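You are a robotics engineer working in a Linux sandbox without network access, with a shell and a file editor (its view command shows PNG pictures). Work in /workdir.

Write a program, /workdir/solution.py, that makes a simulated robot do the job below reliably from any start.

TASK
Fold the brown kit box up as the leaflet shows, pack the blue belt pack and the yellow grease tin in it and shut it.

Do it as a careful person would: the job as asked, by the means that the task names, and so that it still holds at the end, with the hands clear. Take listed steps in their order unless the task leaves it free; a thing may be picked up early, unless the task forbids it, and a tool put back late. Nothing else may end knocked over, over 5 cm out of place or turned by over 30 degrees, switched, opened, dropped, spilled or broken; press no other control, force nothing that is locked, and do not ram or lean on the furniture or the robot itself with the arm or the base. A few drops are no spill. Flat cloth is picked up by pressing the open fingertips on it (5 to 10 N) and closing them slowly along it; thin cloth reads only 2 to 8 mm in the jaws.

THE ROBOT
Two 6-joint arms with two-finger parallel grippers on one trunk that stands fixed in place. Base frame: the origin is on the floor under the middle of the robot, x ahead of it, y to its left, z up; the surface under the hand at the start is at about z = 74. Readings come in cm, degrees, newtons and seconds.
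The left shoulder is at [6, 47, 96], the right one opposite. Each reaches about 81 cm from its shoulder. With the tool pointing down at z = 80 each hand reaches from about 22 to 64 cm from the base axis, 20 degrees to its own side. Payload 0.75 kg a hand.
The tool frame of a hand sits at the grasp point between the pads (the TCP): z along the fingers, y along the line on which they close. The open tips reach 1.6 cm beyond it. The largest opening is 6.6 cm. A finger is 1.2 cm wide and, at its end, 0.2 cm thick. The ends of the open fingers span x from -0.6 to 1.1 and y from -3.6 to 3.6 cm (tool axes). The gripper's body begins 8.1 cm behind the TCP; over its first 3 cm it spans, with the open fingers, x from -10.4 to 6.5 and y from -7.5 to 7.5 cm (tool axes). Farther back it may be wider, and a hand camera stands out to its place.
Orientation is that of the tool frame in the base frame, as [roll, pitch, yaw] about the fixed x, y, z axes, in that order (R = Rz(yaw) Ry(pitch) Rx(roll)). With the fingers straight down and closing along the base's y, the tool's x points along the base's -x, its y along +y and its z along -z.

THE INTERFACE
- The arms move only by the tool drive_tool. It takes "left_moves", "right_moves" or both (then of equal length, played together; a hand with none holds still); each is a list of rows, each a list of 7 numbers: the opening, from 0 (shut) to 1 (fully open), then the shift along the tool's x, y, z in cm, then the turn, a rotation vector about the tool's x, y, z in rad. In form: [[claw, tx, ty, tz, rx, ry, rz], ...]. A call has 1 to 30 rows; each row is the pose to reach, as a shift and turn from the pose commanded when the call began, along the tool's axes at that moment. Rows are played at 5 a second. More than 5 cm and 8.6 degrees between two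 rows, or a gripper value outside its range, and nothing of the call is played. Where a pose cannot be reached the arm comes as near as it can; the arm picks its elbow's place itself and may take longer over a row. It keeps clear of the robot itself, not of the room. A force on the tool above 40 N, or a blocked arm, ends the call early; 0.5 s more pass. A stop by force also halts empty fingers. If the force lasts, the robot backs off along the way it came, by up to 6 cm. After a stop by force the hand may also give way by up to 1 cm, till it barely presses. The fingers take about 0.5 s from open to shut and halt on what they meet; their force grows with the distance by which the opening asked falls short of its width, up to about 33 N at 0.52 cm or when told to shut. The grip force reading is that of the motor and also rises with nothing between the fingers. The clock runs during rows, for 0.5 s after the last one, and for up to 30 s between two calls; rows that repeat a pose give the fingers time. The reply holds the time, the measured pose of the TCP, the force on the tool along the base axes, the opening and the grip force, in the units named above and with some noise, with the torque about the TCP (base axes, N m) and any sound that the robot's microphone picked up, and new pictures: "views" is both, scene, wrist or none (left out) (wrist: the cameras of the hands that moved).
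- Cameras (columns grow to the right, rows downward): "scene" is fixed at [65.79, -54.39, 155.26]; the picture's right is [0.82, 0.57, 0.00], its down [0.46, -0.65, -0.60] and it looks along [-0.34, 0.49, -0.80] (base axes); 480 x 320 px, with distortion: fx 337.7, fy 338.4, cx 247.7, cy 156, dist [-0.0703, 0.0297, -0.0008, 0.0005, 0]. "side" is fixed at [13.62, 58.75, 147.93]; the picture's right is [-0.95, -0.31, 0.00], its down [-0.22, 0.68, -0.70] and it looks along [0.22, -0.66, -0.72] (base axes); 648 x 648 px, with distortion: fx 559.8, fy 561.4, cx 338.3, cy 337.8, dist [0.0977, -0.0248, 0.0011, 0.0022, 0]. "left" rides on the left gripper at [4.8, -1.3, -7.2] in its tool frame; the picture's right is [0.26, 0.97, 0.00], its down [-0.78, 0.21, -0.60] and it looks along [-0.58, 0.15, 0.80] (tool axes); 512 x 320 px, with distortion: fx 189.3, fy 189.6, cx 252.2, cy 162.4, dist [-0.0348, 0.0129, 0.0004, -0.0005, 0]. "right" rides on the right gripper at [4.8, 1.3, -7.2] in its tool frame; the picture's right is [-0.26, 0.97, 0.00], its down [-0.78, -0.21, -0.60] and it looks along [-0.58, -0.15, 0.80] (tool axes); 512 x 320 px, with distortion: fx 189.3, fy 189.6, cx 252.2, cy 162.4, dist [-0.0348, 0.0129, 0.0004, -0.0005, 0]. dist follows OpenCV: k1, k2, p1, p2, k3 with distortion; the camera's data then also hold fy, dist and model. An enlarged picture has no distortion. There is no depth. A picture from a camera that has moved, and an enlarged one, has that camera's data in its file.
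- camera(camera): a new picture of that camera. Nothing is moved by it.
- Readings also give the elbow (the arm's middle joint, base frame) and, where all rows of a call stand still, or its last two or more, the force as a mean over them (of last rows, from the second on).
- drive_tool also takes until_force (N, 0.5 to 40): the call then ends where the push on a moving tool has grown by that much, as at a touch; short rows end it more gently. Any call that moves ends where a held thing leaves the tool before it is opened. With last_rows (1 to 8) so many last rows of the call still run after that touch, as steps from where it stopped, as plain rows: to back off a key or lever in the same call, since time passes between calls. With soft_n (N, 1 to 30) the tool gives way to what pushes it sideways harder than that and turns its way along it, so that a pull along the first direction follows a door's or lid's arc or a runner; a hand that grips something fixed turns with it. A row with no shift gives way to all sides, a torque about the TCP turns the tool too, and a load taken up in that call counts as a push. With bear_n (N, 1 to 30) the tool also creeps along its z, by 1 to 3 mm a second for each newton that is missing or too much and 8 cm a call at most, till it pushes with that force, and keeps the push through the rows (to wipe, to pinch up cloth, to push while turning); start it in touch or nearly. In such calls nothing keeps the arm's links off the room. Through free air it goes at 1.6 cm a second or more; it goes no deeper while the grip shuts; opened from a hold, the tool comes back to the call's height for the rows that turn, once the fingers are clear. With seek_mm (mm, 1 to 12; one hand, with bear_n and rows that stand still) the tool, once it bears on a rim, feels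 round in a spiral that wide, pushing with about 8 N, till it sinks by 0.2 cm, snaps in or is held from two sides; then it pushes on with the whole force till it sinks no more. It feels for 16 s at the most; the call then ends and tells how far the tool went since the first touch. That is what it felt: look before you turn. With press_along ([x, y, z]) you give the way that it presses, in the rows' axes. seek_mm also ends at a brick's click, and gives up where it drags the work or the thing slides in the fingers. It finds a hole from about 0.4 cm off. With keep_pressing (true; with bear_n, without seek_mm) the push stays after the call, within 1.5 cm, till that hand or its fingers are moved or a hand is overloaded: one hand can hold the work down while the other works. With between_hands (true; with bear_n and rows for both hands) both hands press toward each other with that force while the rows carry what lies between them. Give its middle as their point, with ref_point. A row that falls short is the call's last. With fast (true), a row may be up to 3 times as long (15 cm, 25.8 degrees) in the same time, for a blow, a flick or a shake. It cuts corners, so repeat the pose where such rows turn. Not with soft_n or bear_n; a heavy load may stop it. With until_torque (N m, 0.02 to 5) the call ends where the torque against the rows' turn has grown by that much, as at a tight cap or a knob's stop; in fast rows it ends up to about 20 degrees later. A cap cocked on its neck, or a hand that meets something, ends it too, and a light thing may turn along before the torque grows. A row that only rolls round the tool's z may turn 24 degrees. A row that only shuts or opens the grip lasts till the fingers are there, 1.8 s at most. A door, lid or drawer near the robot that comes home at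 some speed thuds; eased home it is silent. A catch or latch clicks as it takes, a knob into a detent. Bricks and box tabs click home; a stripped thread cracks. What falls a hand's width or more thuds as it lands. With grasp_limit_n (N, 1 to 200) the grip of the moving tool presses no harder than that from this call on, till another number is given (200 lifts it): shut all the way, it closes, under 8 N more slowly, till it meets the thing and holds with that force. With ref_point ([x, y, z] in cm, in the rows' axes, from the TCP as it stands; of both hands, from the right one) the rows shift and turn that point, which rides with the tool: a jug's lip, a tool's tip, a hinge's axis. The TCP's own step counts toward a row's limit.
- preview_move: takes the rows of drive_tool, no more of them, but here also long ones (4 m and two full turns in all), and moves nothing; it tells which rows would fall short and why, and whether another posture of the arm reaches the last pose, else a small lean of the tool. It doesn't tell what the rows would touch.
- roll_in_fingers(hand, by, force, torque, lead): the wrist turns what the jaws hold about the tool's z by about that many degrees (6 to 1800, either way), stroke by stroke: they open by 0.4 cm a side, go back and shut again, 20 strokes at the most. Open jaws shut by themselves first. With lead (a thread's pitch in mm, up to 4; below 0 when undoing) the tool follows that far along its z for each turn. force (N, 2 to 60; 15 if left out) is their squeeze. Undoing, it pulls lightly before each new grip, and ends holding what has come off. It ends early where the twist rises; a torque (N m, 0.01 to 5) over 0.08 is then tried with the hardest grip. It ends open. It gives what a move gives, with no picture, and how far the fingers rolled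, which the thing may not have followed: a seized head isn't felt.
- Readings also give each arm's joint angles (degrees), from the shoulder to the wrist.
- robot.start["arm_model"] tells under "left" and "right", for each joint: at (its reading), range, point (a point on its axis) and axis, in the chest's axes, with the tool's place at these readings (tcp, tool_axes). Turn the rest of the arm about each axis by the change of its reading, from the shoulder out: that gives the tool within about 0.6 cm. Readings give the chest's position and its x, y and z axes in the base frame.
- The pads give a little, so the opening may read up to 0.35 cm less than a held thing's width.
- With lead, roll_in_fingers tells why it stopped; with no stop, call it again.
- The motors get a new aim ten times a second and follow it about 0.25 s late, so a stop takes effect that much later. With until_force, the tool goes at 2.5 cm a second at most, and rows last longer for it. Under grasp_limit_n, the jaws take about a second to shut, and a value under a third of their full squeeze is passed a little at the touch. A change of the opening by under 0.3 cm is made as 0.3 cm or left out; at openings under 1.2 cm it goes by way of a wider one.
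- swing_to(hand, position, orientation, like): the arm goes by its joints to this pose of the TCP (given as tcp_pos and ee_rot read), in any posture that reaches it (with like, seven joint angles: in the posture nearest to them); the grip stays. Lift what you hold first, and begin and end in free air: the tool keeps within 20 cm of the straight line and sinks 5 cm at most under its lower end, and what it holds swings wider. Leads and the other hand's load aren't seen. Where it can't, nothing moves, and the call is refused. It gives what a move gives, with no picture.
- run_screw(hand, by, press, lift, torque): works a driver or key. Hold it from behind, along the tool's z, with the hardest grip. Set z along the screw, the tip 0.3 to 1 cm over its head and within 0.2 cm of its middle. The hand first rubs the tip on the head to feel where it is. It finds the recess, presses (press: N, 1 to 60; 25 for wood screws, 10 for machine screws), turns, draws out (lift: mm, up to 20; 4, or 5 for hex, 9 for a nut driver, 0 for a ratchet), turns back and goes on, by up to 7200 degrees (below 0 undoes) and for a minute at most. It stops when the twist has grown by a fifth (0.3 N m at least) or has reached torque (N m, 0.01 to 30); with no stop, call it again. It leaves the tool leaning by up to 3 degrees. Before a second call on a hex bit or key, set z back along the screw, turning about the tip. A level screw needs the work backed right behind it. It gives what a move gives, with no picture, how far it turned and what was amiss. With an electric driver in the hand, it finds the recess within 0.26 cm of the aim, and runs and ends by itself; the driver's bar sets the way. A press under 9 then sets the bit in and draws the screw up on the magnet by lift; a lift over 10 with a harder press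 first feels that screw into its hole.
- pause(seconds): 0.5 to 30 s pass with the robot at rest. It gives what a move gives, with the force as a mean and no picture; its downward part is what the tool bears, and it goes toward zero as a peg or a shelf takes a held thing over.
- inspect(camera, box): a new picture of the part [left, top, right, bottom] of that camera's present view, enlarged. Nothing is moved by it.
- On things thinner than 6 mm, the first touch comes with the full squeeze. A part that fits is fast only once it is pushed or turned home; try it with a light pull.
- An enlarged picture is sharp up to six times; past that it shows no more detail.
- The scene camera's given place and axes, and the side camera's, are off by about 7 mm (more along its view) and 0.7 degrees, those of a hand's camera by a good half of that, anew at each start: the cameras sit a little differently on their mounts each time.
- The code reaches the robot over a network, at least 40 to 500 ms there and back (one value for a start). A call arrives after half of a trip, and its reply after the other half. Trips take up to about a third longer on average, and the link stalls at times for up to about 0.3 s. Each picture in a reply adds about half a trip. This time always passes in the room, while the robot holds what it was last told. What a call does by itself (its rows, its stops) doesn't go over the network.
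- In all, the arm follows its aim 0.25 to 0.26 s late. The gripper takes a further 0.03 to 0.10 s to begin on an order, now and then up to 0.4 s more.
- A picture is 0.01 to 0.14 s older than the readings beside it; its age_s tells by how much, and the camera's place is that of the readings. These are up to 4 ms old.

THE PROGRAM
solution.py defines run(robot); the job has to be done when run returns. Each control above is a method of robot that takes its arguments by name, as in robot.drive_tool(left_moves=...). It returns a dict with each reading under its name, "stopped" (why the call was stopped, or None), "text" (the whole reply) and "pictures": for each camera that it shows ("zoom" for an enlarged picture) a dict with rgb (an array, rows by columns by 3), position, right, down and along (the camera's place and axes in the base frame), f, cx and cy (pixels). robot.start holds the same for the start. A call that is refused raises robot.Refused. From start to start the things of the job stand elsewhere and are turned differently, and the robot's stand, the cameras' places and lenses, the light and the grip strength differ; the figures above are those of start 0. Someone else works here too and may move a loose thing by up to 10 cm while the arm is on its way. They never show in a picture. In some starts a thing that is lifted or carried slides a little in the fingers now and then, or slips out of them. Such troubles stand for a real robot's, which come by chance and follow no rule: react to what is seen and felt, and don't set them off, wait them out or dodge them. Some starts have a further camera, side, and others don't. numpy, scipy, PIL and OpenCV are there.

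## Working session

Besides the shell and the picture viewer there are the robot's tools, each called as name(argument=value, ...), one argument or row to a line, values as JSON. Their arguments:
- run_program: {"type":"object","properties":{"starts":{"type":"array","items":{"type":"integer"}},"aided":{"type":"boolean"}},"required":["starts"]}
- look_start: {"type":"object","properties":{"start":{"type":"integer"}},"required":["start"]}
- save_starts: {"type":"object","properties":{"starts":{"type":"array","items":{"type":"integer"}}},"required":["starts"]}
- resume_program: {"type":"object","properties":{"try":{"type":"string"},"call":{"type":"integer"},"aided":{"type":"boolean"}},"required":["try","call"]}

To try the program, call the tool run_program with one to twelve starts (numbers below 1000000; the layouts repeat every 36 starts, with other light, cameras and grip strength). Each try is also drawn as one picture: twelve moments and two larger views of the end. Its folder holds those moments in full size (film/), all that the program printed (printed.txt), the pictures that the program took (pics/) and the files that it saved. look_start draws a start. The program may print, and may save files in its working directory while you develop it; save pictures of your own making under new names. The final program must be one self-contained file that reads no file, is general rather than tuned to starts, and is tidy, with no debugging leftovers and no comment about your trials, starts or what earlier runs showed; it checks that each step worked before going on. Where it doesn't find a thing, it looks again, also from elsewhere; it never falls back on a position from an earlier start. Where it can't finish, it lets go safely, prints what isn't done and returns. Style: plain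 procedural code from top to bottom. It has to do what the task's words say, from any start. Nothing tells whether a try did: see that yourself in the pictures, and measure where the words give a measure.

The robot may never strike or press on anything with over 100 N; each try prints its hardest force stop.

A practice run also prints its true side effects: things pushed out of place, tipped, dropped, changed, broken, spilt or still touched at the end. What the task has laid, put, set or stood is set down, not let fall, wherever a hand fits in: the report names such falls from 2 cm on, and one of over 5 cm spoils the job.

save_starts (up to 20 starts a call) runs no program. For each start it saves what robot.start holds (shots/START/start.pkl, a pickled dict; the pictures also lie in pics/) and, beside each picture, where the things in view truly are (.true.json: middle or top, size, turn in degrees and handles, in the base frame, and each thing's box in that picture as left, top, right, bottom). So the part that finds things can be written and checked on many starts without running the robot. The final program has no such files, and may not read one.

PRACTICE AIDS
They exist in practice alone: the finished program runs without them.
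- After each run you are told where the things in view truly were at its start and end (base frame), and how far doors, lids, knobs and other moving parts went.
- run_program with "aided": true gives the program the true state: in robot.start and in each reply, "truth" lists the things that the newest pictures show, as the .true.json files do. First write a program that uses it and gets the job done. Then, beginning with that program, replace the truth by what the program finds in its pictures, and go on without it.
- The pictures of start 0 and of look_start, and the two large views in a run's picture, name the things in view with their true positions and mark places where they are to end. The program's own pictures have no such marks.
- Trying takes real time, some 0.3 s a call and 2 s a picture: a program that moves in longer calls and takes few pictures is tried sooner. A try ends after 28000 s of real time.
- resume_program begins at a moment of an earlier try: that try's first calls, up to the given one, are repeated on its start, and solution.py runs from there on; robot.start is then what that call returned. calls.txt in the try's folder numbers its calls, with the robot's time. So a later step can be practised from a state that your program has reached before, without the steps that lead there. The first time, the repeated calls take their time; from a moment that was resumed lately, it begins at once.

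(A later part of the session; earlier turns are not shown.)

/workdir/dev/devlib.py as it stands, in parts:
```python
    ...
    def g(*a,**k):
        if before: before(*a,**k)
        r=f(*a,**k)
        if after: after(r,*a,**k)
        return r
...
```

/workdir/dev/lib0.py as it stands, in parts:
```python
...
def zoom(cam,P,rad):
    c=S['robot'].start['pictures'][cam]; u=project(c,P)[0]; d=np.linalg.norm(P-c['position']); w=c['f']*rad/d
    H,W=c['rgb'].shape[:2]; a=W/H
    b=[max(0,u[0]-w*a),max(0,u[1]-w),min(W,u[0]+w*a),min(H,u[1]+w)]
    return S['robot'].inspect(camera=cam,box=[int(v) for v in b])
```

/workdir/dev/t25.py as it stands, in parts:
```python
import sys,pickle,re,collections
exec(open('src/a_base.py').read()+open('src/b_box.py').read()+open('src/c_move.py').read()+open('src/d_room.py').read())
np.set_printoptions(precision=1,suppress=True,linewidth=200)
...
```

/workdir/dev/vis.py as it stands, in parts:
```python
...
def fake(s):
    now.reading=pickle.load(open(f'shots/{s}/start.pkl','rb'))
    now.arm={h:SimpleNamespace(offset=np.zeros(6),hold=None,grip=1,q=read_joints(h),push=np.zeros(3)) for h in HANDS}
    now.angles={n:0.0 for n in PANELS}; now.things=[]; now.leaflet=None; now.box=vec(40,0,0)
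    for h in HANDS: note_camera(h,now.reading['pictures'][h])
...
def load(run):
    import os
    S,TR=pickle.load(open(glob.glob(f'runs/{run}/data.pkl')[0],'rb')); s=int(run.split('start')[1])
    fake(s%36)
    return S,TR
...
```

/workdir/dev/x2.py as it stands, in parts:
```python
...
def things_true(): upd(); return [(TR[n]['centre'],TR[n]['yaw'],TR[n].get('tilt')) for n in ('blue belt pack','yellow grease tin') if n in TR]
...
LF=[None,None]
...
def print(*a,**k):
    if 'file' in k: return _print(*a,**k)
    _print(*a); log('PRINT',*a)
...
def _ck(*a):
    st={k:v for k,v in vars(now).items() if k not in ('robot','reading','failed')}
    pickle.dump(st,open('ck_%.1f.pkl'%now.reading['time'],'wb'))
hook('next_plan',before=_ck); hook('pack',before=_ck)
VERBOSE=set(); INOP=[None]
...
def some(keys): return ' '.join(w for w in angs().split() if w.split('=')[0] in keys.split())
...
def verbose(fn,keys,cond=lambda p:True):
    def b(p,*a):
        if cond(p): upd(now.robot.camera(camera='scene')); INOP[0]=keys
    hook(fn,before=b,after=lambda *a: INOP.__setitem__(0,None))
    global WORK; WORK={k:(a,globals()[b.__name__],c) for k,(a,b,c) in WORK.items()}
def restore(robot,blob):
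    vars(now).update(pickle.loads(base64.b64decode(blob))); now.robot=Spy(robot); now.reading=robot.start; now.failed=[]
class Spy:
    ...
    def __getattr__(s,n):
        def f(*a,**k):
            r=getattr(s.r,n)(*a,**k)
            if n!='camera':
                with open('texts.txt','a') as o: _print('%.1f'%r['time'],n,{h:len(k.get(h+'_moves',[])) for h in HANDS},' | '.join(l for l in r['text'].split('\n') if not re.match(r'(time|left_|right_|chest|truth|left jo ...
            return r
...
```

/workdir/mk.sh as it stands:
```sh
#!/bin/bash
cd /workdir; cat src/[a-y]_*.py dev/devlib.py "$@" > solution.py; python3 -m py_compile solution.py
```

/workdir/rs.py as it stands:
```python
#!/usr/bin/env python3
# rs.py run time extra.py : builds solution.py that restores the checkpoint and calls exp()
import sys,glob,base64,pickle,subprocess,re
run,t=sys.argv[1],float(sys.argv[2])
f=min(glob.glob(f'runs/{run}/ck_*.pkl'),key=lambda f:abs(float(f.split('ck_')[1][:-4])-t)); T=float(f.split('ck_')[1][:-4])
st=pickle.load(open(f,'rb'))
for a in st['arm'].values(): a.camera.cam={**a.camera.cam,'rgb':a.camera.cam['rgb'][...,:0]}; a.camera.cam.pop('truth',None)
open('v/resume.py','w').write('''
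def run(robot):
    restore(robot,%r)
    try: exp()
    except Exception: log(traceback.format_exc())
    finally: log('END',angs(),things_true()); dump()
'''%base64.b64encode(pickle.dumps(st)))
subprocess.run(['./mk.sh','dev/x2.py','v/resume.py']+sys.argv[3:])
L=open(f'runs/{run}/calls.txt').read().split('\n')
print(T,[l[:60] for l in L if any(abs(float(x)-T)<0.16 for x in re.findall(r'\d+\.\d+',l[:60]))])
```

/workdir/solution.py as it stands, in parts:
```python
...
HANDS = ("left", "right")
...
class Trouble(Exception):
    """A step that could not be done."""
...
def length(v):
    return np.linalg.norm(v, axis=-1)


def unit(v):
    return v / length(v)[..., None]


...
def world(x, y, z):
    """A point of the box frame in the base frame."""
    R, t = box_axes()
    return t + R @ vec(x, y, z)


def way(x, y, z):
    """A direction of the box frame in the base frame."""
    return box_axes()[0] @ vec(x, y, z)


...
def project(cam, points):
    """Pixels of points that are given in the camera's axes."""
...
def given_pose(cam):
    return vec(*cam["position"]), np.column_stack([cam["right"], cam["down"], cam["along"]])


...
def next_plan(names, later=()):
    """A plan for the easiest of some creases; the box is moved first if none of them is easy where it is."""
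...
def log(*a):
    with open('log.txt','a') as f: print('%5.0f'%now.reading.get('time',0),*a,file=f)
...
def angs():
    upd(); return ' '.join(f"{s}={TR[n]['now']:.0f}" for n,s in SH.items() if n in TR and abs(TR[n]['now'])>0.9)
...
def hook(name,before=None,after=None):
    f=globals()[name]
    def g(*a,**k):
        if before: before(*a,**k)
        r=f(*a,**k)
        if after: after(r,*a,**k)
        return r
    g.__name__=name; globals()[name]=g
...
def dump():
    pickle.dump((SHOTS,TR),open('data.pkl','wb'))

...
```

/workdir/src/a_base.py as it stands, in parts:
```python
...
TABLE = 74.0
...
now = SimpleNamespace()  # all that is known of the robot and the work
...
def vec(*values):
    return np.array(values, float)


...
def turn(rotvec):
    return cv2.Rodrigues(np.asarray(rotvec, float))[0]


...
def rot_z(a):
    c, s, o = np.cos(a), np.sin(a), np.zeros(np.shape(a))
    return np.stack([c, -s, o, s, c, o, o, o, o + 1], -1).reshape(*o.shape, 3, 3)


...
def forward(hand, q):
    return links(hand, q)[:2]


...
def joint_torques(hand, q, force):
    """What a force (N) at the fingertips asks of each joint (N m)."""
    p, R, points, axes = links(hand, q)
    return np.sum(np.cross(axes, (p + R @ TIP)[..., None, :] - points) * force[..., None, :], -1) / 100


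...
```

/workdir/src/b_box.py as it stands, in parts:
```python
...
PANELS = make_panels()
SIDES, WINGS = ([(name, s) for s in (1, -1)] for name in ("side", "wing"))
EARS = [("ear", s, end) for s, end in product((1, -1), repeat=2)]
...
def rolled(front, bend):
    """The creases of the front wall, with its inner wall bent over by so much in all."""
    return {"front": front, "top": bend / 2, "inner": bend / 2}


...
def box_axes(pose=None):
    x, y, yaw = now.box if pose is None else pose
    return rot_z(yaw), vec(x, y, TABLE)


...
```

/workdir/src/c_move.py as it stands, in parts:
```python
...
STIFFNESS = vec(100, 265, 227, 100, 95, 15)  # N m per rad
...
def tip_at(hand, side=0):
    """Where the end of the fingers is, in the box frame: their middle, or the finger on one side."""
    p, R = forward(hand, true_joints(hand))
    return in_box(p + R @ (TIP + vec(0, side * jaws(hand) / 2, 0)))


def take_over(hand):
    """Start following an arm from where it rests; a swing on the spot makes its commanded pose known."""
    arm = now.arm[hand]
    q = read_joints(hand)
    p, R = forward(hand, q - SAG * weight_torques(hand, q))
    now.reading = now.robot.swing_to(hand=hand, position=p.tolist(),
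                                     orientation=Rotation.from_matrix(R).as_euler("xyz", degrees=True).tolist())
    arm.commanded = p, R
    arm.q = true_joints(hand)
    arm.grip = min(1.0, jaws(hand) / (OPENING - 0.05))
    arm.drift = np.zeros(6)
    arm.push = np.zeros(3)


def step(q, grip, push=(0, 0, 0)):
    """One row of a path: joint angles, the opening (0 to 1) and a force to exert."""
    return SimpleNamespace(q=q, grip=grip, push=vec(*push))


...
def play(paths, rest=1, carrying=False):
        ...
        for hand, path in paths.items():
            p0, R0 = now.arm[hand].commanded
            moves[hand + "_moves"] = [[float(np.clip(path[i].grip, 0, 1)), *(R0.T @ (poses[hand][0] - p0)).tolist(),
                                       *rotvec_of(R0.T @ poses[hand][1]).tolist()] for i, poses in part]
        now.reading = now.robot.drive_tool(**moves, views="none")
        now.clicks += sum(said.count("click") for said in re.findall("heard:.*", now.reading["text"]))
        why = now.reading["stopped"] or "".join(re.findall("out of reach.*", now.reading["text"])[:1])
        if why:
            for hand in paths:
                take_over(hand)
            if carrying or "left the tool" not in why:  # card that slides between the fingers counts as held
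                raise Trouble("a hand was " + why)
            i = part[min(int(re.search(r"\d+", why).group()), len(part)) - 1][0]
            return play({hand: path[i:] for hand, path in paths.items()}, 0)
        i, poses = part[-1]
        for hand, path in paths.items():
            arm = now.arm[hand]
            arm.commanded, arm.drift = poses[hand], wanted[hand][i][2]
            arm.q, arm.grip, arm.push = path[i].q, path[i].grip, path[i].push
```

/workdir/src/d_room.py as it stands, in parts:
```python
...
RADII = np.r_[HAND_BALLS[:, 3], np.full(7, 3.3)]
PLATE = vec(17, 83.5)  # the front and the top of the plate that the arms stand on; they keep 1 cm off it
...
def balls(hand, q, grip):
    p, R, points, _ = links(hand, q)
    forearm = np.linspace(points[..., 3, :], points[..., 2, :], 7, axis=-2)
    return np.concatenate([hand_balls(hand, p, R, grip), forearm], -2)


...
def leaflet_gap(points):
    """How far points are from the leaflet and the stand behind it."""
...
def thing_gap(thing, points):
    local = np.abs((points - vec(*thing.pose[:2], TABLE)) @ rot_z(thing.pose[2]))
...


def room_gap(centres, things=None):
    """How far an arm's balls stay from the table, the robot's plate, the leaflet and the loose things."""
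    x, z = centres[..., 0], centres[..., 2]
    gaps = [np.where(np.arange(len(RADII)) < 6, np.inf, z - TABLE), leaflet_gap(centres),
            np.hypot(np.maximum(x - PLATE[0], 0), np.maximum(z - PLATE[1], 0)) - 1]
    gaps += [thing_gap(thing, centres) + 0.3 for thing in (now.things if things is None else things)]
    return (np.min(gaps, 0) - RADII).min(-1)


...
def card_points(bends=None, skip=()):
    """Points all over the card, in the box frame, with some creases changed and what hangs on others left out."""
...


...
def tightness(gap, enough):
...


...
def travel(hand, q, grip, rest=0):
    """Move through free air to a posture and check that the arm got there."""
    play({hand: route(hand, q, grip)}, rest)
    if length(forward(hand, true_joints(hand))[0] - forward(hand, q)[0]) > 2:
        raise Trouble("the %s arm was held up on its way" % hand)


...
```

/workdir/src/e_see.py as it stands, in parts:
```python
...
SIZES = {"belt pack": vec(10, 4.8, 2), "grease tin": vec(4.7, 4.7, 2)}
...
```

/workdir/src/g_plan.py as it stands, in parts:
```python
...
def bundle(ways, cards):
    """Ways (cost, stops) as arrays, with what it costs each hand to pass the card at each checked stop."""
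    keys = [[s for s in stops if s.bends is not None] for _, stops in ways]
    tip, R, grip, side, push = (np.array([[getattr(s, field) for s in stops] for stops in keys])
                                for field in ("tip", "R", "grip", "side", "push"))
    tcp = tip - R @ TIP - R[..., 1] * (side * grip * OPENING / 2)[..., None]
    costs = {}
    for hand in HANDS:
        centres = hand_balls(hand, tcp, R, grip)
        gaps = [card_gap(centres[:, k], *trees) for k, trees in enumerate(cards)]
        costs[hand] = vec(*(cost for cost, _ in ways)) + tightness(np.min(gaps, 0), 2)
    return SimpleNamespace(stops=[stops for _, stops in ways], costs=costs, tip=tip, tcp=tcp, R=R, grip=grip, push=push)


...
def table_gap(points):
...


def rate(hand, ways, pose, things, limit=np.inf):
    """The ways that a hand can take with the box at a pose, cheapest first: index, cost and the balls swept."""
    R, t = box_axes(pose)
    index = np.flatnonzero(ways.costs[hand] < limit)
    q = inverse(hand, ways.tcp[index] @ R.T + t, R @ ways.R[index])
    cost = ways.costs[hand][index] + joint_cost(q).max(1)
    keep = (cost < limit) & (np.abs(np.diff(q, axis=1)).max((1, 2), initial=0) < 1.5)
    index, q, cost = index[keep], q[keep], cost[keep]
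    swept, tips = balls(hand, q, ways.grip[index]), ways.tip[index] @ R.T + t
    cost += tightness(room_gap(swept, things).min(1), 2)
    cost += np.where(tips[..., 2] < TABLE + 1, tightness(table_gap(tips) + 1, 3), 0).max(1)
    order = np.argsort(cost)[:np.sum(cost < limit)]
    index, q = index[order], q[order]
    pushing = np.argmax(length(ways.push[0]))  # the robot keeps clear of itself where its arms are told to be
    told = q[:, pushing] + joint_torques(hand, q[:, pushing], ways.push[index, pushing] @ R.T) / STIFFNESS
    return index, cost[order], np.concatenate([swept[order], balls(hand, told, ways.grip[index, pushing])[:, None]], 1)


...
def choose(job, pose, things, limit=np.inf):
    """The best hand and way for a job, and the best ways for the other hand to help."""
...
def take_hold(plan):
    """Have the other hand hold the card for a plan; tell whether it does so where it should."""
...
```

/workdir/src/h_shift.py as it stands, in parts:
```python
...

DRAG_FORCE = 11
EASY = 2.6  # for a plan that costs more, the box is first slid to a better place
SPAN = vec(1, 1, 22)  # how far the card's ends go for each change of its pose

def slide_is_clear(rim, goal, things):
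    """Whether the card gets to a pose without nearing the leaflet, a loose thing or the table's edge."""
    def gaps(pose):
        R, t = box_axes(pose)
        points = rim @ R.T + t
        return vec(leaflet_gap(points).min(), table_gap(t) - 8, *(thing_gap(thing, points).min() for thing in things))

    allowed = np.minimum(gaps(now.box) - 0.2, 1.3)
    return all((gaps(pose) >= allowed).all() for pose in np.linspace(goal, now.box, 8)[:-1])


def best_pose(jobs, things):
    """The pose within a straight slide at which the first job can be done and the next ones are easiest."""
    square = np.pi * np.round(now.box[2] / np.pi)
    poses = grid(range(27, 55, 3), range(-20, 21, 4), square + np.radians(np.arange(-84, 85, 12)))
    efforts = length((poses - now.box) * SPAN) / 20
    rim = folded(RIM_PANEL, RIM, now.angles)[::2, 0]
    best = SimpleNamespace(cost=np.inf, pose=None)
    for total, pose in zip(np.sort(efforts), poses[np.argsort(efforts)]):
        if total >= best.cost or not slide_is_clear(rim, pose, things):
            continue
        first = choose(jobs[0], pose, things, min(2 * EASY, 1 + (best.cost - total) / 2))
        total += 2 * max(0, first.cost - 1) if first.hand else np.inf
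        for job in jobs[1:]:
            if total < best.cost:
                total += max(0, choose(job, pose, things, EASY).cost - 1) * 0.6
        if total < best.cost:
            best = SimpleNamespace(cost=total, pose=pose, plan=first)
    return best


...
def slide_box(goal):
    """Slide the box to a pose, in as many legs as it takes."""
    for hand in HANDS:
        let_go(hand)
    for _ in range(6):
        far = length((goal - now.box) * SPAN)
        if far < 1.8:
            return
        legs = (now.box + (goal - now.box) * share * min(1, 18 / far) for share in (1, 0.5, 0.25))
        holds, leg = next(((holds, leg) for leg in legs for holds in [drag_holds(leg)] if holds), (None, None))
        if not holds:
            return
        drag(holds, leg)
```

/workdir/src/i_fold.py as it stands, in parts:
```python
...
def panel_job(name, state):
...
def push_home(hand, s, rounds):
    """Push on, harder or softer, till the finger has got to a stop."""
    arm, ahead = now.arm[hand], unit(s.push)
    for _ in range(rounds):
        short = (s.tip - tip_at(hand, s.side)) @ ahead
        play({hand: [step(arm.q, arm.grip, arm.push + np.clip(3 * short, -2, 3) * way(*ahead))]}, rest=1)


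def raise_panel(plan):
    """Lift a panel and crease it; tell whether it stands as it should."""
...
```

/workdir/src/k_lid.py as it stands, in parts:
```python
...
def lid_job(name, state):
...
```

View /workdir/runs/058_start32/film.png

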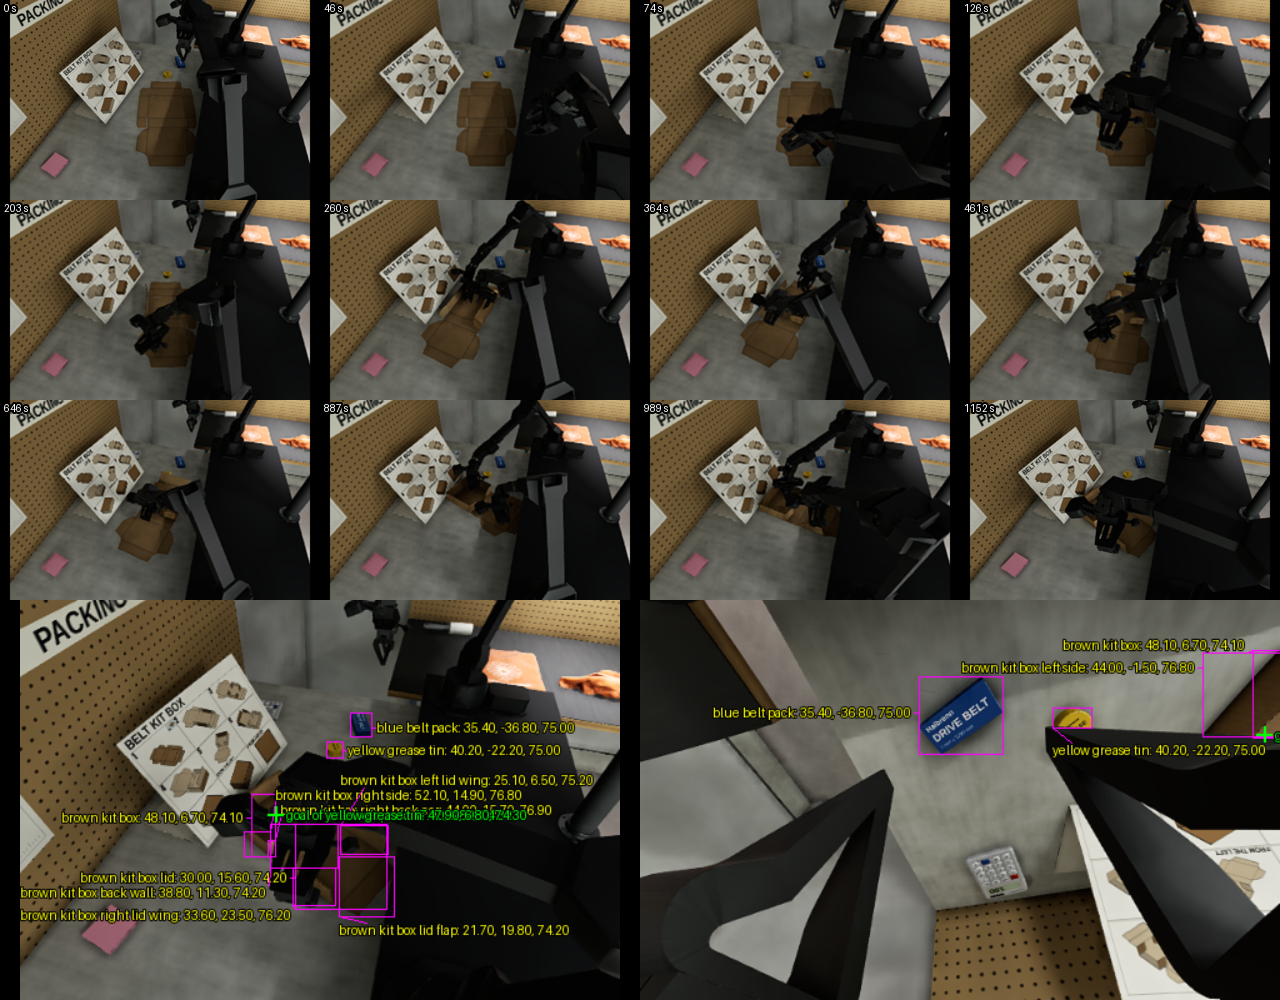

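```bash
cd /workdir && python3 -c "
import pickle,numpy as np
L=pickle.load(open('v/layouts.pkl','rb'))
d=lambda p:'(%3.0f,%3.0f,%4.0f)'%(p[0],p[1],np.degrees(p[2]))
for k in sorted(L,key=lambda k:L[k]['leaflet'][2]): l=L[k]; print('%2d'%k,'box',d(l['box']),'leaf',d(l['leaflet']),*[d(t)[:8] for t in l['things']])
"; tail -12 runs/058_start32/texts.txt | cut -c1-260; grep -n "^10[45]" runs/058_start32/texts.txt | cut -c1-330 | tail -4
```

```text
19 box ( 38,  5,  -9) leaf ( 57,  3,-102) ( 34,-28 ( 45,-23
17 box ( 33,  4,  17) leaf ( 56,  5,-101) ( 42,-27 ( 26,-25
30 box ( 44,  2,  -1) leaf ( 60,  5, -99) ( 49,-26 ( 23,-26
16 box ( 45,  4,  -4) leaf ( 63,  6, -99) ( 35,-30 ( 52,-40
31 box ( 41, -1, -21) leaf ( 70, -5, -98) ( 45,-31 ( 56,-17
13 box ( 34,  7,  34) leaf ( 57,  4, -97) ( 26,-27 ( 45,-16
32 box ( 35,  1,  15) leaf ( 58,  1, -96) ( 35,-37 ( 40,-22
 8 box ( 42,  5,   9) leaf ( 63, 19, -95) ( 31,-28 ( 44,-32
26 box ( 43,  9, -33) leaf ( 73, 13, -95) ( 61,-28 ( 59, -9
10 box ( 39, 17,  -6) leaf ( 66, 17, -94) ( 40,-25 ( 37, -9
 5 box ( 32, -2, -26) leaf ( 55, -6, -94) ( 30,-29 ( 43,-32
15 box ( 43,  5,  -3) leaf ( 73, 11, -93) ( 53,-20 ( 51,-31
 6 box ( 39, 19,   6) leaf ( 65, 12, -93) ( 32,-28 ( 45,-15
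33 box ( 44, 14,   6) leaf ( 74, -0, -93) ( 49,-23 ( 62, -9
12 box ( 34,  7, -30) leaf ( 64,  6, -92) ( 45,-22 ( 23,-32
24 box ( 36,  1, -33) leaf ( 66,  9, -92) ( 42,-27 ( 26,-27
 3 box ( 39,  2,  22) leaf ( 66,  9, -92) ( 40,-28 ( 59,-23
35 box ( 41,  1,  10) leaf ( 61, 12, -89) ( 34,-35 ( 22,-21
29 box ( 35, 11,  45) leaf ( 67, 10, -89) ( 35,-21 ( 29,-33
23 box ( 36,  3,  11) leaf ( 61,  6, -89) ( 40,-36 ( 56,-21
 4 box ( 36,  4, -33) leaf ( 63,  2, -88) ( 29,-40 ( 51,-38
14 box ( 38, 10, -19) leaf ( 62,  8, -88) ( 42,-18 ( 27,-22
22 box ( 32,  0, -10) leaf ( 53, 15, -87) ( 28,-29 ( 52,-18
20 box ( 41,  4, -29) leaf ( 68,-10, -87) ( 39,-22 ( 51,-36
 1 box ( 40, 12,   7) leaf ( 58,  8, -86) ( 24,-26 ( 43,-13
25 box ( 39,  0,   5) leaf ( 65, -2, -86) ( 40,-23 ( 43,-33
 0 box ( 44,  8, 176) leaf ( 62,  6, -85) ( 38,-35 ( 24,-14
21 box ( 44, -1,  17) leaf ( 63,  4, -84) ( 27,-40 ( 38,-25
28 box ( 39, 17,-175) leaf ( 69, 12, -82) ( 40,-25 ( 48,-22
34 box ( 46,  3,   0) leaf ( 70,  9, -80) ( 34,-30 ( 47,-26
 7 box ( 36, 14,-154) leaf ( 63, 17, -79) ( 32,-37 ( 40,-26
 2 box ( 26,  1,  20) leaf ( 57, -5, -77) ( 38,-39 ( 33,-27
 9 box ( 36, 12,  47) leaf ( 48, 38, -49) ( 52,-18 ( 59, -9
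27 box ( 31, 18,  56) leaf ( 63, 34, -47) ( 54,-19 ( 51, -6
18 box ( 34, 13,  31) leaf ( 48, 25, -46) ( 57,-14 ( 58,  7
11 box ( 28, 11,  14) leaf ( 51, 37, -44) ( 52, -1 ( 54, 22
1106.8 drive_tool {'left': 0, 'right': 8} stops so far: 1, the hardest at 42 N ([35.1, 39.1, 0.0, 99.0, 42.0, 52.7, 85.7], [1.7, -1.1, 0.0]) ([62.4, 39.2, 0.0, 80.1, 22.7, 42.8, 56.2], [3.3, 6.9, -3.4])
1109.0 drive_tool {'left': 0, 'right': 6} stops so far: 1, the hardest at 42 N ([35.1, 39.1, 0.0, 99.0, 42.0, 52.7, 85.7], [2.1, -0.9, -0.8]) ([55.6, 28.7, 0.0, 83.7, 28.5, 59.9, 39.9], [2.2, 4.1, -2.6])
1120.3 drive_tool {'left': 7, 'right': 0} stops so far: 1, the hardest at 42 N ([33.4, 35.0, 0.0, 98.9, 41.4, 55.3, 86.8], [2.7, -2.2, -4.0]) ([55.5, 28.5, 0.0, 83.7, 28.6, 59.9, 39.8], [0.8, 2.9, -1.2])
1124.2 drive_tool {'left': 14, 'right': 0} stops so far: 1, the hardest at 42 N ([19.8, -18.5, 0.0, 118.6, 3.2, 80.0, 22.5], [3.0, -3.0, 1.1]) ([55.5, 28.4, 0.0, 83.7, 28.6, 59.9, 39.8], [2.0, 2.0, -1.1])
1127.4 drive_tool {'left': 0, 'right': 12} stops so far: 1, the hardest at 42 N ([19.8, -18.6, 0.0, 118.7, 3.1, 80.1, 22.4], [3.2, -2.2, 0.5]) ([25.9, -16.8, 0.0, 119.7, -1.6, 74.6, 23.0], [4.3, 2.7, 1.1])
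1132.1 drive_tool {'left': 20, 'right': 0} stops so far: 1, the hardest at 42 N ([37.0, 41.5, 0.0, 80.2, -2.2, 43.6, -74.4], [1.1, -0.3, 1.8]) ([25.9, -16.9, 0.0, 119.9, -1.8, 74.5, 23.0], [3.7, 2.5, 0.8])
1136.5 drive_tool {'left': 15, 'right': 0} stops so far: 1, the hardest at 42 N ([35.3, 33.4, 0.0, 67.2, -9.6, 71.6, -138.4], [0.4, -1.5, -3.2]) ([25.9, -16.9, 0.0, 120.0, -1.8, 74.5, 23.0], [2.0, 1.9, 1.0])
1138.8 drive_tool {'left': 4, 'right': 0} stops so far: 1, the hardest at 42 N ([35.3, 33.3, 0.0, 67.1, -9.6, 71.6, -138.4], [1.0, -1.3, -3.4]) ([25.9, -17.0, 0.0, 120.0, -1.8, 74.5, 23.0], [1.9, 1.9, -0.4])
1141.1 drive_tool {'left': 4, 'right': 0} stops so far: 1, the hardest at 42 N ([35.3, 33.3, 0.0, 67.1, -9.6, 71.6, -138.4], [0.2, -0.4, -2.5]) ([25.8, -17.0, 0.0, 120.0, -1.8, 74.5, 23.0], [1.4, 2.5, 1.2])
1143.3 drive_tool {'left': 4, 'right': 0} stops so far: 1, the hardest at 42 N ([35.3, 33.2, 0.0, 67.0, -9.6, 71.6, -138.4], [1.5, -1.8, -2.7]) ([25.8, -17.0, 0.0, 120.1, -1.8, 74.5, 23.0], [2.1, 0.9, 0.3])
1145.7 drive_tool {'left': 4, 'right': 0} stops so far: 1, the hardest at 42 N ([35.2, 33.2, 0.0, 67.0, -9.6, 71.6, -138.4], [1.1, -2.1, -2.2]) ([25.8, -17.0, 0.0, 120.1, -1.8, 74.5, 23.0], [2.3, 1.8, 0.7])
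1151.6 drive_tool {'left': 26, 'right': 0} stops so far: 1, the hardest at 42 N ([19.9, -18.4, 0.0, 118.6, 3.1, 79.7, 22.6], [3.5, -1.3, 1.3]) ([25.8, -17.1, 0.0, 120.1, -1.8, 74.5, 23.0], [1.6, 0.9, -0.4])
353:1047.3 drive_tool {'left': 3, 'right': 3}  ([41.1, 38.6, 0.0, 100.2, 46.0, 47.4, 91.3], [-1.5, 9.2, 20.3]) ([66.9, 35.7, 0.0, 91.6, 1.5, 41.4, 70.5], [-0.5, -0.9, -3.0])
354:1049.3 drive_tool {'left': 7, 'right': 7}  ([41.0, 38.7, 0.0, 100.2, 46.1, 47.5, 91.1], [-4.5, 6.3, 21.6]) ([65.9, 32.1, 0.0, 96.9, 1.2, 42.3, 69.9], [1.3, 6.4, -2.2])
355:1053.7 drive_tool {'left': 0, 'right': 28} stops so far: 1, the hardest at 42 N | stopped in row 19 (right hand): the force on the tool passed its limit at 42 N (the readings are from after the stop); the commanded pose is now the measured one ([39.2, 38.7, 0.0, 100.0, 45.4, 48.0, 91.2], [-0.5, 0.5, 4.2]) ([66.4, 38.4, 0.0, 
356:1054.6 swing_to {'left': 0, 'right': 0} stops so far: 1, the hardest at 42 N ([39.2, 38.7, 0.0, 100.0, 45.4, 48.1, 91.2], [-0.9, 0.9, 1.8]) ([66.4, 38.4, 0.0, 86.5, 1.5, 46.9, 71.3], [0.0, 1.9, 0.4])
```

```bash
cd /workdir && grep -B2 "robot's body" runs/058_start9/texts.txt runs/058_start25/texts.txt | cut -c1-420; grep -n "^6[45][0-9]\.\|64[0-9]\.[0-9]" runs/058_start9/calls.txt | cut -c1-200 | tail -5
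```

```text
runs/058_start9/texts.txt-648.0 drive_tool {'left': 13, 'right': 0}  ([77.4, 39.7, 0.0, 80.8, -38.6, 48.8, 141.7], [-1.1, 7.5, 2.0]) ([50.7, 55.1, 0.0, 58.5, 10.0, 73.0, 47.4], [3.2, 3.6, -1.6])
runs/058_start9/texts.txt-649.7 drive_tool {'left': 4, 'right': 0}  ([77.4, 41.2, 0.0, 80.7, -39.4, 47.7, 142.6], [-1.9, 5.1, 10.2]) ([50.7, 55.1, 0.0, 58.6, 10.0, 73.0, 47.4], [1.3, 2.8, -1.7])
runs/058_start9/texts.txt:651.4 drive_tool {'left': 7, 'right': 0} left hand out of reach, approached as far as the arm can: row 4 (row 4: the arm would meet the robot's body; short by 0.7 cm and 1.0 degrees) ([77.5, 41.4, 0.0, 80.6, -39.9, 47.4, 143.0], [-1.9, 4.8, 21.5]) ([50.6, 55.1, 0.0, 58.6, 10.0, 73.0, 47.3], [2.3, 3.3, -2.2])
--
runs/058_start25/texts.txt-531.2 drive_tool {'left': 21, 'right': 0}  ([77.6, 31.7, 0.0, 94.9, -34.7, 39.3, 128.6], [-2.8, 4.0, 3.0]) ([52.7, 46.3, 0.0, 73.1, 12.3, 65.4, 63.3], [-2.0, -2.8, 17.0])
runs/058_start25/texts.txt-533.1 drive_tool {'left': 4, 'right': 0}  ([77.7, 33.4, 0.0, 95.5, -36.6, 36.9, 131.0], [-1.3, -3.8, 7.3]) ([52.6, 46.5, 0.0, 73.5, 12.6, 64.3, 63.5], [-0.3, 0.3, 6.8])
runs/058_start25/texts.txt:534.3 drive_tool {'left': 7, 'right': 0} left hand out of reach, approached as far as the arm can: row 3 (row 3: the arm would meet the robot's body; short by 0.9 cm and 1.0 degrees) ([77.7, 33.6, 0.0, 95.5, -36.7, 36.8, 130.5], [-1.8, -4.1, 9.6]) ([52.6, 46.5, 0.0, 73.5, 12.7, 64.3, 63.5], [-0.1, 0.2, 6.4])
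232:232 640.2 s drive_tool
233:233 642.3 s drive_tool
234:234 644.5 s drive_tool
235:235 648.0 s drive_tool
236:236 649.7 s drive_tool
```

```bash
cd /workdir && cat dev/vis.py | head -30; cat > /tmp/a.py <<'E'
exec(open('dev/vis.py').read())
np.set_printoptions(precision=1,suppress=True,linewidth=200)
for q,F in (([77.5, 41.4, 80.6, -39.9, 47.4, 143.0],16),([77.7, 33.6, 95.5, -36.7, 36.8, 130.5],12)):
    q=np.radians(q)
    for f in (0,F,24):
        t=q+joint_torques('left',q,vec(0,0,-f))/STIFFNESS
        c=balls('left',t,0); g=np.hypot(np.maximum(c[:,0]-PLATE[0],0),np.maximum(c[:,2]-PLATE[1],0))-RADII
        print(f,forward('left',t)[0],g.min(),g.argmin(),c[g.argmin()])
E
python3 /tmp/a.py; grep -h "robot's body\|other arm" runs/*/texts.txt | wc -l
```

```text
import pickle,glob,sys,time
for f in sorted(glob.glob('src/[a-y]_*.py')): exec(open(f).read())
np.set_printoptions(precision=2,suppress=True,linewidth=200)
def fake(s):
    now.reading=pickle.load(open(f'shots/{s}/start.pkl','rb'))
    now.arm={h:SimpleNamespace(offset=np.zeros(6),hold=None,grip=1,q=read_joints(h),push=np.zeros(3)) for h in HANDS}
    now.angles={n:0.0 for n in PANELS}; now.things=[]; now.leaflet=None; now.box=vec(40,0,0)
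    for h in HANDS: note_camera(h,now.reading['pictures'][h])
def draw(shot,fit=None,pose=None,angles=None):
    im=np.clip(shot.rgb-8,0,255).astype(np.uint8); im[shot.clear==0]=im[shot.clear==0]//2+np.uint8([0,0,70])
    im=cv2.resize(im,None,fx=2,fy=2)
    R,t=(fit.axes,fit.origin) if fit else box_axes(pose)
    eye=viewpoint(shot)[0]
    _,_,P,_=outline((eye-t)@R,fit.angles if fit else angles or now.angles)
    for u in pixels_of(shot,P@R.T+t):
        if np.abs(u).max()<2000: cv2.circle(im,(int(2*u[0]+1),int(2*u[1]+1)),1,(255,0,0),-1)
    return im
def sheet(ims,cols=3,w=512,name='v/a.png'):
    ims=[cv2.resize(i,(w,w*i.shape[0]//i.shape[1]),interpolation=cv2.INTER_AREA) for i in ims]
    ims+=[0*ims[0]]*(-len(ims)%cols)
    cv2.imwrite(name,np.vstack([np.hstack(ims[i:i+cols]) for i in range(0,len(ims),cols)])[...,::-1])
def load(run):
    import os
    S,TR=pickle.load(open(glob.glob(f'runs/{run}/data.pkl')[0],'rb')); s=int(run.split('start')[1])
    fake(s%36)
    return S,TR
def redo(x,cal=False):
    hand,cam,qs,grips,box,angles,cals=x
    for h in HANDS:
        now.arm[h].q=qs[h]; now.arm[h].grip=grips[h]
0 [27.2 -4.9 81.9] 2.354952398906427 11 [19.3  0.7 87.4]
16 [26.7 -3.6 79.3] 0.45747322938285695 11 [19.   1.6 85.3]
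24 [26.5 -2.9 78.1] -0.2617423923971225 11 [18.8  2.1 84.2]
0 [23.9 -1.5 81.2] 1.927217170055875 11 [18.   5.4 87.5]
12 [23.6 -0.5 79.5] 0.5744244685601956 11 [17.8  6.2 86.2]
24 [23.4  0.6 77.9] -0.9668588383289631 6 [16.5 -1.4 84.3]
8
```

```bash
cd /workdir && python3 -c "
import cv2,glob
for f in sorted(glob.glob('runs/00[1-3]*/pics/*zoom.png'))[:8]: print(f,cv2.imread(f).shape)
"
```

```text
runs/003_start2/pics/001_zoom.png (648, 648, 3)
runs/003_start2/pics/002_zoom.png (648, 648, 3)
runs/003_start2/pics/003_zoom.png (648, 648, 3)
runs/003_start2/pics/004_zoom.png (648, 648, 3)
runs/003_start2/pics/005_zoom.png (648, 648, 3)
```

```bash
cd /workdir && python3 -c "
import cv2,glob,numpy as np
ims=[cv2.resize(cv2.imread(f),(400,400),interpolation=cv2.INTER_AREA) for f in sorted(glob.glob('runs/003*/pics/*zoom.png'))]
ims.append(ims[0]*0)
cv2.imwrite('v/a.png',np.vstack([np.hstack(ims[:3]),np.hstack(ims[3:])]))
"
```

```text
(no output)
```

View /workdir/v/a.png

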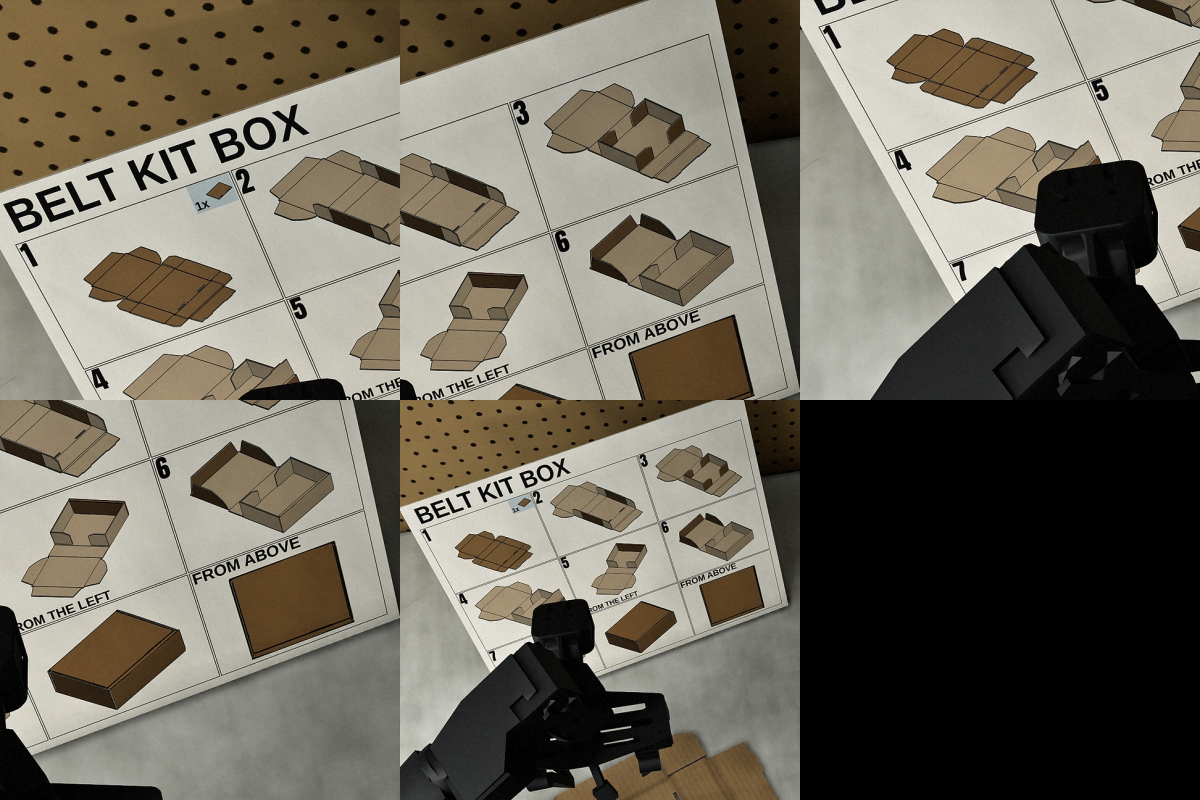

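```bash
cd /workdir && cat > dev/pl.py <<'E'
exec(open('dev/vis.py').read())
L=pickle.load(open('v/layouts.pkl','rb'))
f=lambda p:'(%.0f,%.0f,%.0f)'%(p[0],p[1],np.degrees(p[2]))
sh=lambda n:n if isinstance(n,str) else n[0][0]+''.join('+-'[k<0] for k in n[1:])
def setup(s):
    fake(s); l=L[s]; now.box=vec(*l['box']); now.packed=[]; now.failed=[]; now.locked=[]
    x,y,yaw=l['leaflet']; now.leaflet=SimpleNamespace(foot=vec(x,y,TABLE),axes=rot_z(yaw)@turn((np.radians(63),0,0)),doubt=.6)
    now.things=[SimpleNamespace(name=n,size=SIZES[n],pose=vec(*p)) for n,p in zip(SIZES,l['things'])]
    A=rot_z(yaw+np.pi/2); R,t=box_axes(); ly=np.vstack([card_points()@R.T+t]+[vec(*q.pose[:2],TABLE) for q in now.things])@A
    now.edge=SimpleNamespace(axes=A,distance=min(A[:,0]@now.leaflet.foot-42,ly[:,0].min()-3),low=ly.min(0),high=ly.max(0))
def state_for(stage):
    st=dict.fromkeys(PANELS,0.0)
    if stage>=1: st.update({n:88 for n in SIDES}); st.update({n:-38 for n in EARS})
    if stage>=2: st.update({n:84 for n in EARS})
    if stage>=3: st.update(rolled(38,42))
    if stage>=4: st.update(rolled(90,180))
    if stage>=5: st.update({n:90 for n in WINGS}); st['flap']=75
    return st
E
cat > /tmp/a.py <<'E'
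exec(open('dev/pl.py').read())
setup(int(sys.argv[1])); now.things=[]
J={}
now.angles=state_for(4)
for n in WINGS+['flap']: J[n]=panel_job(n,now.angles)
now.angles=state_for(5); J['lid']=lid_job('lid',now.angles)
for yaw in (-24,0,24):
  print('yaw',yaw)
  for x in (30,34,38,42):
    row=[]
    for y in (-24,-18,-12,-6,0):
        ps=[choose(j,vec(x,y,np.radians(yaw)),[],5) for j in J.values()]
        row.append(' '.join('%s%.1f'%(p.hand[0],p.cost) if p.hand else ' -- ' for p in ps))
    print(x,' | '.join(row))
E
python3 /tmp/a.py 32
```

```text
yaw -24
30 r1.6 l1.7 l2.3  --  | r2.0 l1.6 l1.8 l2.8 | r2.7 l2.2 l2.4 l2.3 | l3.9 l2.9 l2.4 l1.8 | l3.9 l3.4 l3.3 l1.8
34 r3.9 l2.3 l2.1  --  | r2.8 l2.0 l1.8  --  | r2.6 l2.2 l2.0 l2.1 |  --  l2.7 l2.3 l1.7 |  --   --   --  l1.6
38  --   --   --   --  |  --   --   --   --  |  --   --   --  l2.6 |  --   --   --  l2.0 |  --   --   --  l1.9
42  --   --   --   --  |  --   --   --   --  |  --   --   --   --  |  --   --   --   --  |  --   --   --   -- 
yaw 0
30 r2.1  --  l2.0  --  | l2.1  --  l2.2  --  | l2.3  --  l2.4 l2.8 | l2.6  --  l2.1 l2.2 | l2.8  --  l2.1 l1.9
34 r2.4  --  l2.0  --  | l2.2  --  l2.2  --  | l1.8  --  l2.0  --  | l2.0  --  l2.4 l2.5 | l2.9  --  l2.6 l1.6
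38 r2.2 r3.1 l2.0  --  | l1.9 r3.5 l1.9  --  | l1.9 r3.3 l1.9  --  | l2.0 l4.1 l2.3 l1.8 | l2.9  --  l2.6 l1.4
42  --  r2.0 l1.6  --  | l3.7 r2.1 l1.4  --  | l3.1 r2.4 l1.7  --  | l2.7 l4.8 l2.5 l2.1 | l4.2  --  l4.0 l1.6
yaw 24
30 l2.8  --  l2.8  --  | l2.7  --  l2.8  --  | l2.7  --  l2.8  --  | l2.8  --  l3.0  --  | l3.3  --  l3.3  -- 
34 l2.2  --  l2.1  --  | l2.1  --  l2.1  --  | l2.3  --  l2.1  --  | l2.9  --  l2.1  --  | l2.9  --  l2.9  -- 
38 l2.0  --  l2.8  --  | l2.1  --  l1.9  --  | l1.9  --  l2.1  --  | l2.1  --  l2.3  --  | l2.6  --  l2.4  -- 
42 l1.9 r3.7 l2.5  --  | l2.0 r2.9 l2.0  --  | l1.9 r3.0 l1.7  --  | l1.6 r3.5 l2.2  --  | l1.7  --  l2.2  -- 
```

```bash
cd /workdir && ls runs/058_start32/ck_* | tr '\n' ' ' | sed 's/runs.058_start32.ck_//g'; sed -n '405,425p' runs/058_start32/calls.txt | tr '\n' ';'; ls runs/058_start32/film
```

```text
1062.6.pkl 1084.2.pkl 1109.0.pkl 115.8.pkl 164.3.pkl 269.8.pkl 321.4.pkl 367.9.pkl 402.9.pkl 517.4.pkl 570.9.pkl 686.8.pkl 737.0.pkl 947.6.pkl 405 1042.9 s drive_tool;406 1044.5 s drive_tool;407 1046.0 s drive_tool;408 1047.3 s drive_tool;409 1049.3 s drive_tool;410 1053.7 s drive_tool;411 1054.6 s swing_to;412 1061.6 s drive_tool;413 1062.6 s drive_tool;414 1062.8 s camera;415 1065.3 s drive_tool;416 1068.2 s drive_tool;417 1073.8 s drive_tool;418 1075.0 s drive_tool;419 1076.0 s drive_tool;420 1077.0 s drive_tool;421 1078.1 s drive_tool;422 1080.4 s drive_tool;423 1084.2 s drive_tool;424 1084.3 s camera;425 1086.6 s drive_tool;00_0s.png
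01_46s.png
02_74s.png
03_126s.png
04_203s.png
05_260s.png
06_364s.png
07_461s.png
08_646s.png
09_887s.png
10_989s.png
11_1152s.png
```

```bash
cd /workdir && head -3 runs/057_start3/calls.txt; tail -2 runs/057_start3/calls.txt
python3 - <<'E'
import re
def sub(f,a,b,n=1):
    s=open(f).read(); assert s.count(a)>=1,(f,a); open(f,'w').write(s.replace(a,b) if n==0 else s.replace(a,b,n))
sub('src/c_move.py','''            for hand in paths:
                take_over(hand)
            if carrying''','''            for hand in HANDS:
                take_over(hand)
            if carrying''')
sub('src/d_room.py','''> 2:
        raise Trouble("the %s arm was held up''','''> 2:
        take_over(hand)
        raise Trouble("the %s arm was held up''')
sub('src/d_room.py','''def room_gap(centres, things=None):
    """How far an arm's balls stay from the table, the robot's plate, the leaflet and the loose things."""
    x, z = centres[..., 0], centres[..., 2]
    gaps = [np.where(np.arange(len(RADII)) < 6, np.inf, z - TABLE), leaflet_gap(centres),
            np.hypot(np.maximum(x - PLATE[0], 0), np.maximum(z - PLATE[1], 0)) - 1]
''','''def plate_gap(points):
    return length(np.maximum(points[..., ::2] - PLATE, 0)) - 1


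def room_gap(centres, things=None):
    """How far an arm's balls stay from the table, the robot's plate, the leaflet and the loose things."""
    gaps = [np.where(np.arange(len(RADII)) < 6, np.inf, centres[..., 2] - TABLE), leaflet_gap(centres), plate_gap(centres)]
''')
sub('src/g_plan.py','''    order = np.argsort(cost)[:np.sum(cost < limit)]
    index, q = index[order], q[order]
    pushing = np.argmax(length(ways.push[0]))  # the robot keeps clear of itself where its arms are told to be
    told = q[:, pushing] + joint_torques(hand, q[:, pushing], ways.push[index, pushing] @ R.T) / STIFFNESS
    return index, cost[order], np.concatenate([swept[order], balls(hand, told, ways.grip[index, pushing])[:, None]], 1)
''','''    k = np.argmax(length(ways.push[0]))  # the robot keeps clear of itself where its arms are told to be
    told = balls(hand, q[:, k] + joint_torques(hand, q[:, k], ways.push[index, k] @ R.T) / STIFFNESS, ways.grip[index, k])
    cost += tightness((plate_gap(told) - RADII).min(-1) - 0.3, 0.5)
    order = np.argsort(cost)[:np.sum(cost < limit)]
    return index[order], cost[order], np.concatenate([swept, told[:, None]], 1)[order]
''')
sub('src/h_shift.py','''        return vec(leaflet_gap(points).min(), table_gap(t) - 8, *(thing_gap(thing, points).min() for thing in things))''',
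'''        return vec(leaflet_gap(points).min(), table_gap(t) - 8, points[:, 0].min() - TRUNK,
                   *(thing_gap(thing, points).min() for thing in things))''')
sub('src/h_shift.py','''without nearing the leaflet, a loose thing or the table's edge''','''without nearing the leaflet, the table's edge, the robot or a loose thing''')
sub('src/h_shift.py','''DRAG_FORCE = 11
''','''DRAG_FORCE = 11
TRUNK = 10  # card that is pushed under the robot's plate must stay this far ahead
''')
sub('src/h_shift.py','''range(-20, 21, 4), square + np.radians(np.arange(-84, 85, 12)))''','''range(-20, 21, 4), square + np.radians(np.arange(-36, 49, 12)))''')
sub('src/h_shift.py','''    for _ in range(6):
        far = length((goal - now.box) * SPAN)
        if far < 1.8:
            return
''','''    far = np.inf
    for _ in range(7):
        before, far = far, length((goal - now.box) * SPAN)
        if not 1.8 < far < before - 1:
            return
''')
sub('src/i_fold.py','''    arm, ahead = now.arm[hand], unit(s.push)
    for _ in range(rounds):
        short = (s.tip - tip_at(hand, s.side)) @ ahead
        play({hand: [step(arm.q, arm.grip, arm.push + np.clip(3 * short, -2, 3) * way(*ahead))]}, rest=1)
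''','''    arm = now.arm[hand]
    for _ in range(rounds):
        short = s.tip - tip_at(hand, s.side)
        play({hand: [step(arm.q, arm.grip, arm.push + 3 * way(*short) / max(1, length(short)))]}, rest=1)
''')
# dev tools
sub('dev/x2.py','''    pickle.dump(st,open('ck_%.1f.pkl'%now.reading['time'],'wb'))
hook('next_plan',before=_ck); hook('pack',before=_ck)''','''    pickle.dump(st,open('ck_%d_%.0f.pkl'%(CALLS[0],now.reading['time']),'wb'))
CALLS=[0]
hook('look_at_box',after=_ck); hook('survey',after=_ck); hook('look_at_thing',after=_ck)
def snap(tag=''):
    for c in ('scene','side'):
        cam=now.robot.start['pictures'].get(c) if 'pictures' in now.robot.start else None
        cam=cam or SNAPCAM.get(c)
        if not cam: continue
        eye,axes=given_pose(cam); u=project(cam,(world(0,SNAPY[0],5)-eye)@axes); r=cam['f']*19/length(world(0,0,0)-eye)
        H,W=(320,480) if c=='scene' else (648,648)
        b=[int(max(0,u[0]-r)),int(max(0,u[1]-r)),int(min(W,u[0]+r)),int(min(H,u[1]+r))]
        cv2.imwrite('snap_%04.0f%s_%s.png'%(now.reading['time'],tag,c),now.robot.inspect(camera=c,box=b)['pictures']['zoom']['rgb'][...,::-1])
SNAPCAM={}; SNAPY=[4]
_play=play
def play(*a,**k):
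    try: return _play(*a,**k)
    except Trouble: snap(); raise''')
sub('dev/x2.py','''def restore(robot,blob):
''','''def restore(robot,blob,n):
    CALLS[0]=n
    for c in ('scene','side'):
        try: SNAPCAM[c]=robot.camera(camera=c)['pictures'][c]; CALLS[0]+=1
        except robot.Refused: pass
''')
sub('dev/x2.py','''            r=getattr(s.r,n)(*a,**k)
            if n!='camera':''','''            r=getattr(s.r,n)(*a,**k); CALLS[0]+=1
            if n not in('camera','inspect'):''')
open('rs.py','w').write('''#!/usr/bin/env python3
# rs.py run time extra.py : builds solution.py that restores the checkpoint and calls exp()
import sys,glob,base64,pickle,subprocess,re
run,t=sys.argv[1],float(sys.argv[2])
T=lambda f:float(re.findall(r'([\\d.]+)\\.pkl',f)[0])
f=min(glob.glob(f'runs/{run}/ck_*.pkl'),key=lambda f:abs(T(f)-t))
L=[l.split() for l in open(f'runs/{run}/calls.txt') if l[:1].isdigit()]
m=re.findall(r'ck_(\\d+)_',f)
n=int(m[0]) if m else min((int(l[0]) for l in L if l[3]=='camera' and float(l[1])>T(f)-.05))
st=pickle.load(open(f,'rb'))
for a in st['arm'].values(): a.camera.cam={**a.camera.cam,'rgb':a.camera.cam['rgb'][...,:0]}; a.camera.cam.pop('truth',None)
open('v/resume.py','w').write(\'\'\'
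def run(robot):
    restore(robot,%r,%d)
    try: exp()
    except Exception: log(traceback.format_exc())
    finally: log('END',angs(),things_true()); dump()
\'\'\'%(base64.b64encode(pickle.dumps(st)),n))
subprocess.run(['./mk.sh','dev/x2.py','v/resume.py']+sys.argv[3:])
print('call',n,[l for l in L if int(l[0])==n],f)
''')
E
cat > dev/y4.py <<'E'
verbose('raise_panel','LS RS LF RF LB RB')
_ph=push_home
def push_home(hand,s,rounds):
    for _ in range(rounds):
        _ph(hand,s,1); log('    home off',tip_at(hand,s.side)-s.tip,now.arm[hand].push@box_axes()[0],some(INOP[0] or ''))
def exp():
    plan=next_plan([('side',1)]); take_hold(plan) and raise_panel(plan)
E
./rs.py 058_start25 107 dev/y4.py
```

```text
1 0.9 s swing_to
2 1.9 s swing_to
3 5.0 s drive_tool
234 584.2 s drive_tool
235 584.5 s camera
call 60 [['60', '125.7', 's', 'camera']] runs/058_start25/ck_106.7.pkl
```

```bash
cd /workdir && sed -i "s/min((int(l\[0\]) for l in L if l\[3\]=='camera' and float(l\[1\])>T(f)-.05))/max(int(l[0]) for l in L if float(l[1])<T(f)+.5)/" rs.py && ./rs.py 058_start25 107 dev/y4.py
```

```text
call 55 [['55', '106.7', 's', 'drive_tool']] runs/058_start25/ck_106.7.pkl
```

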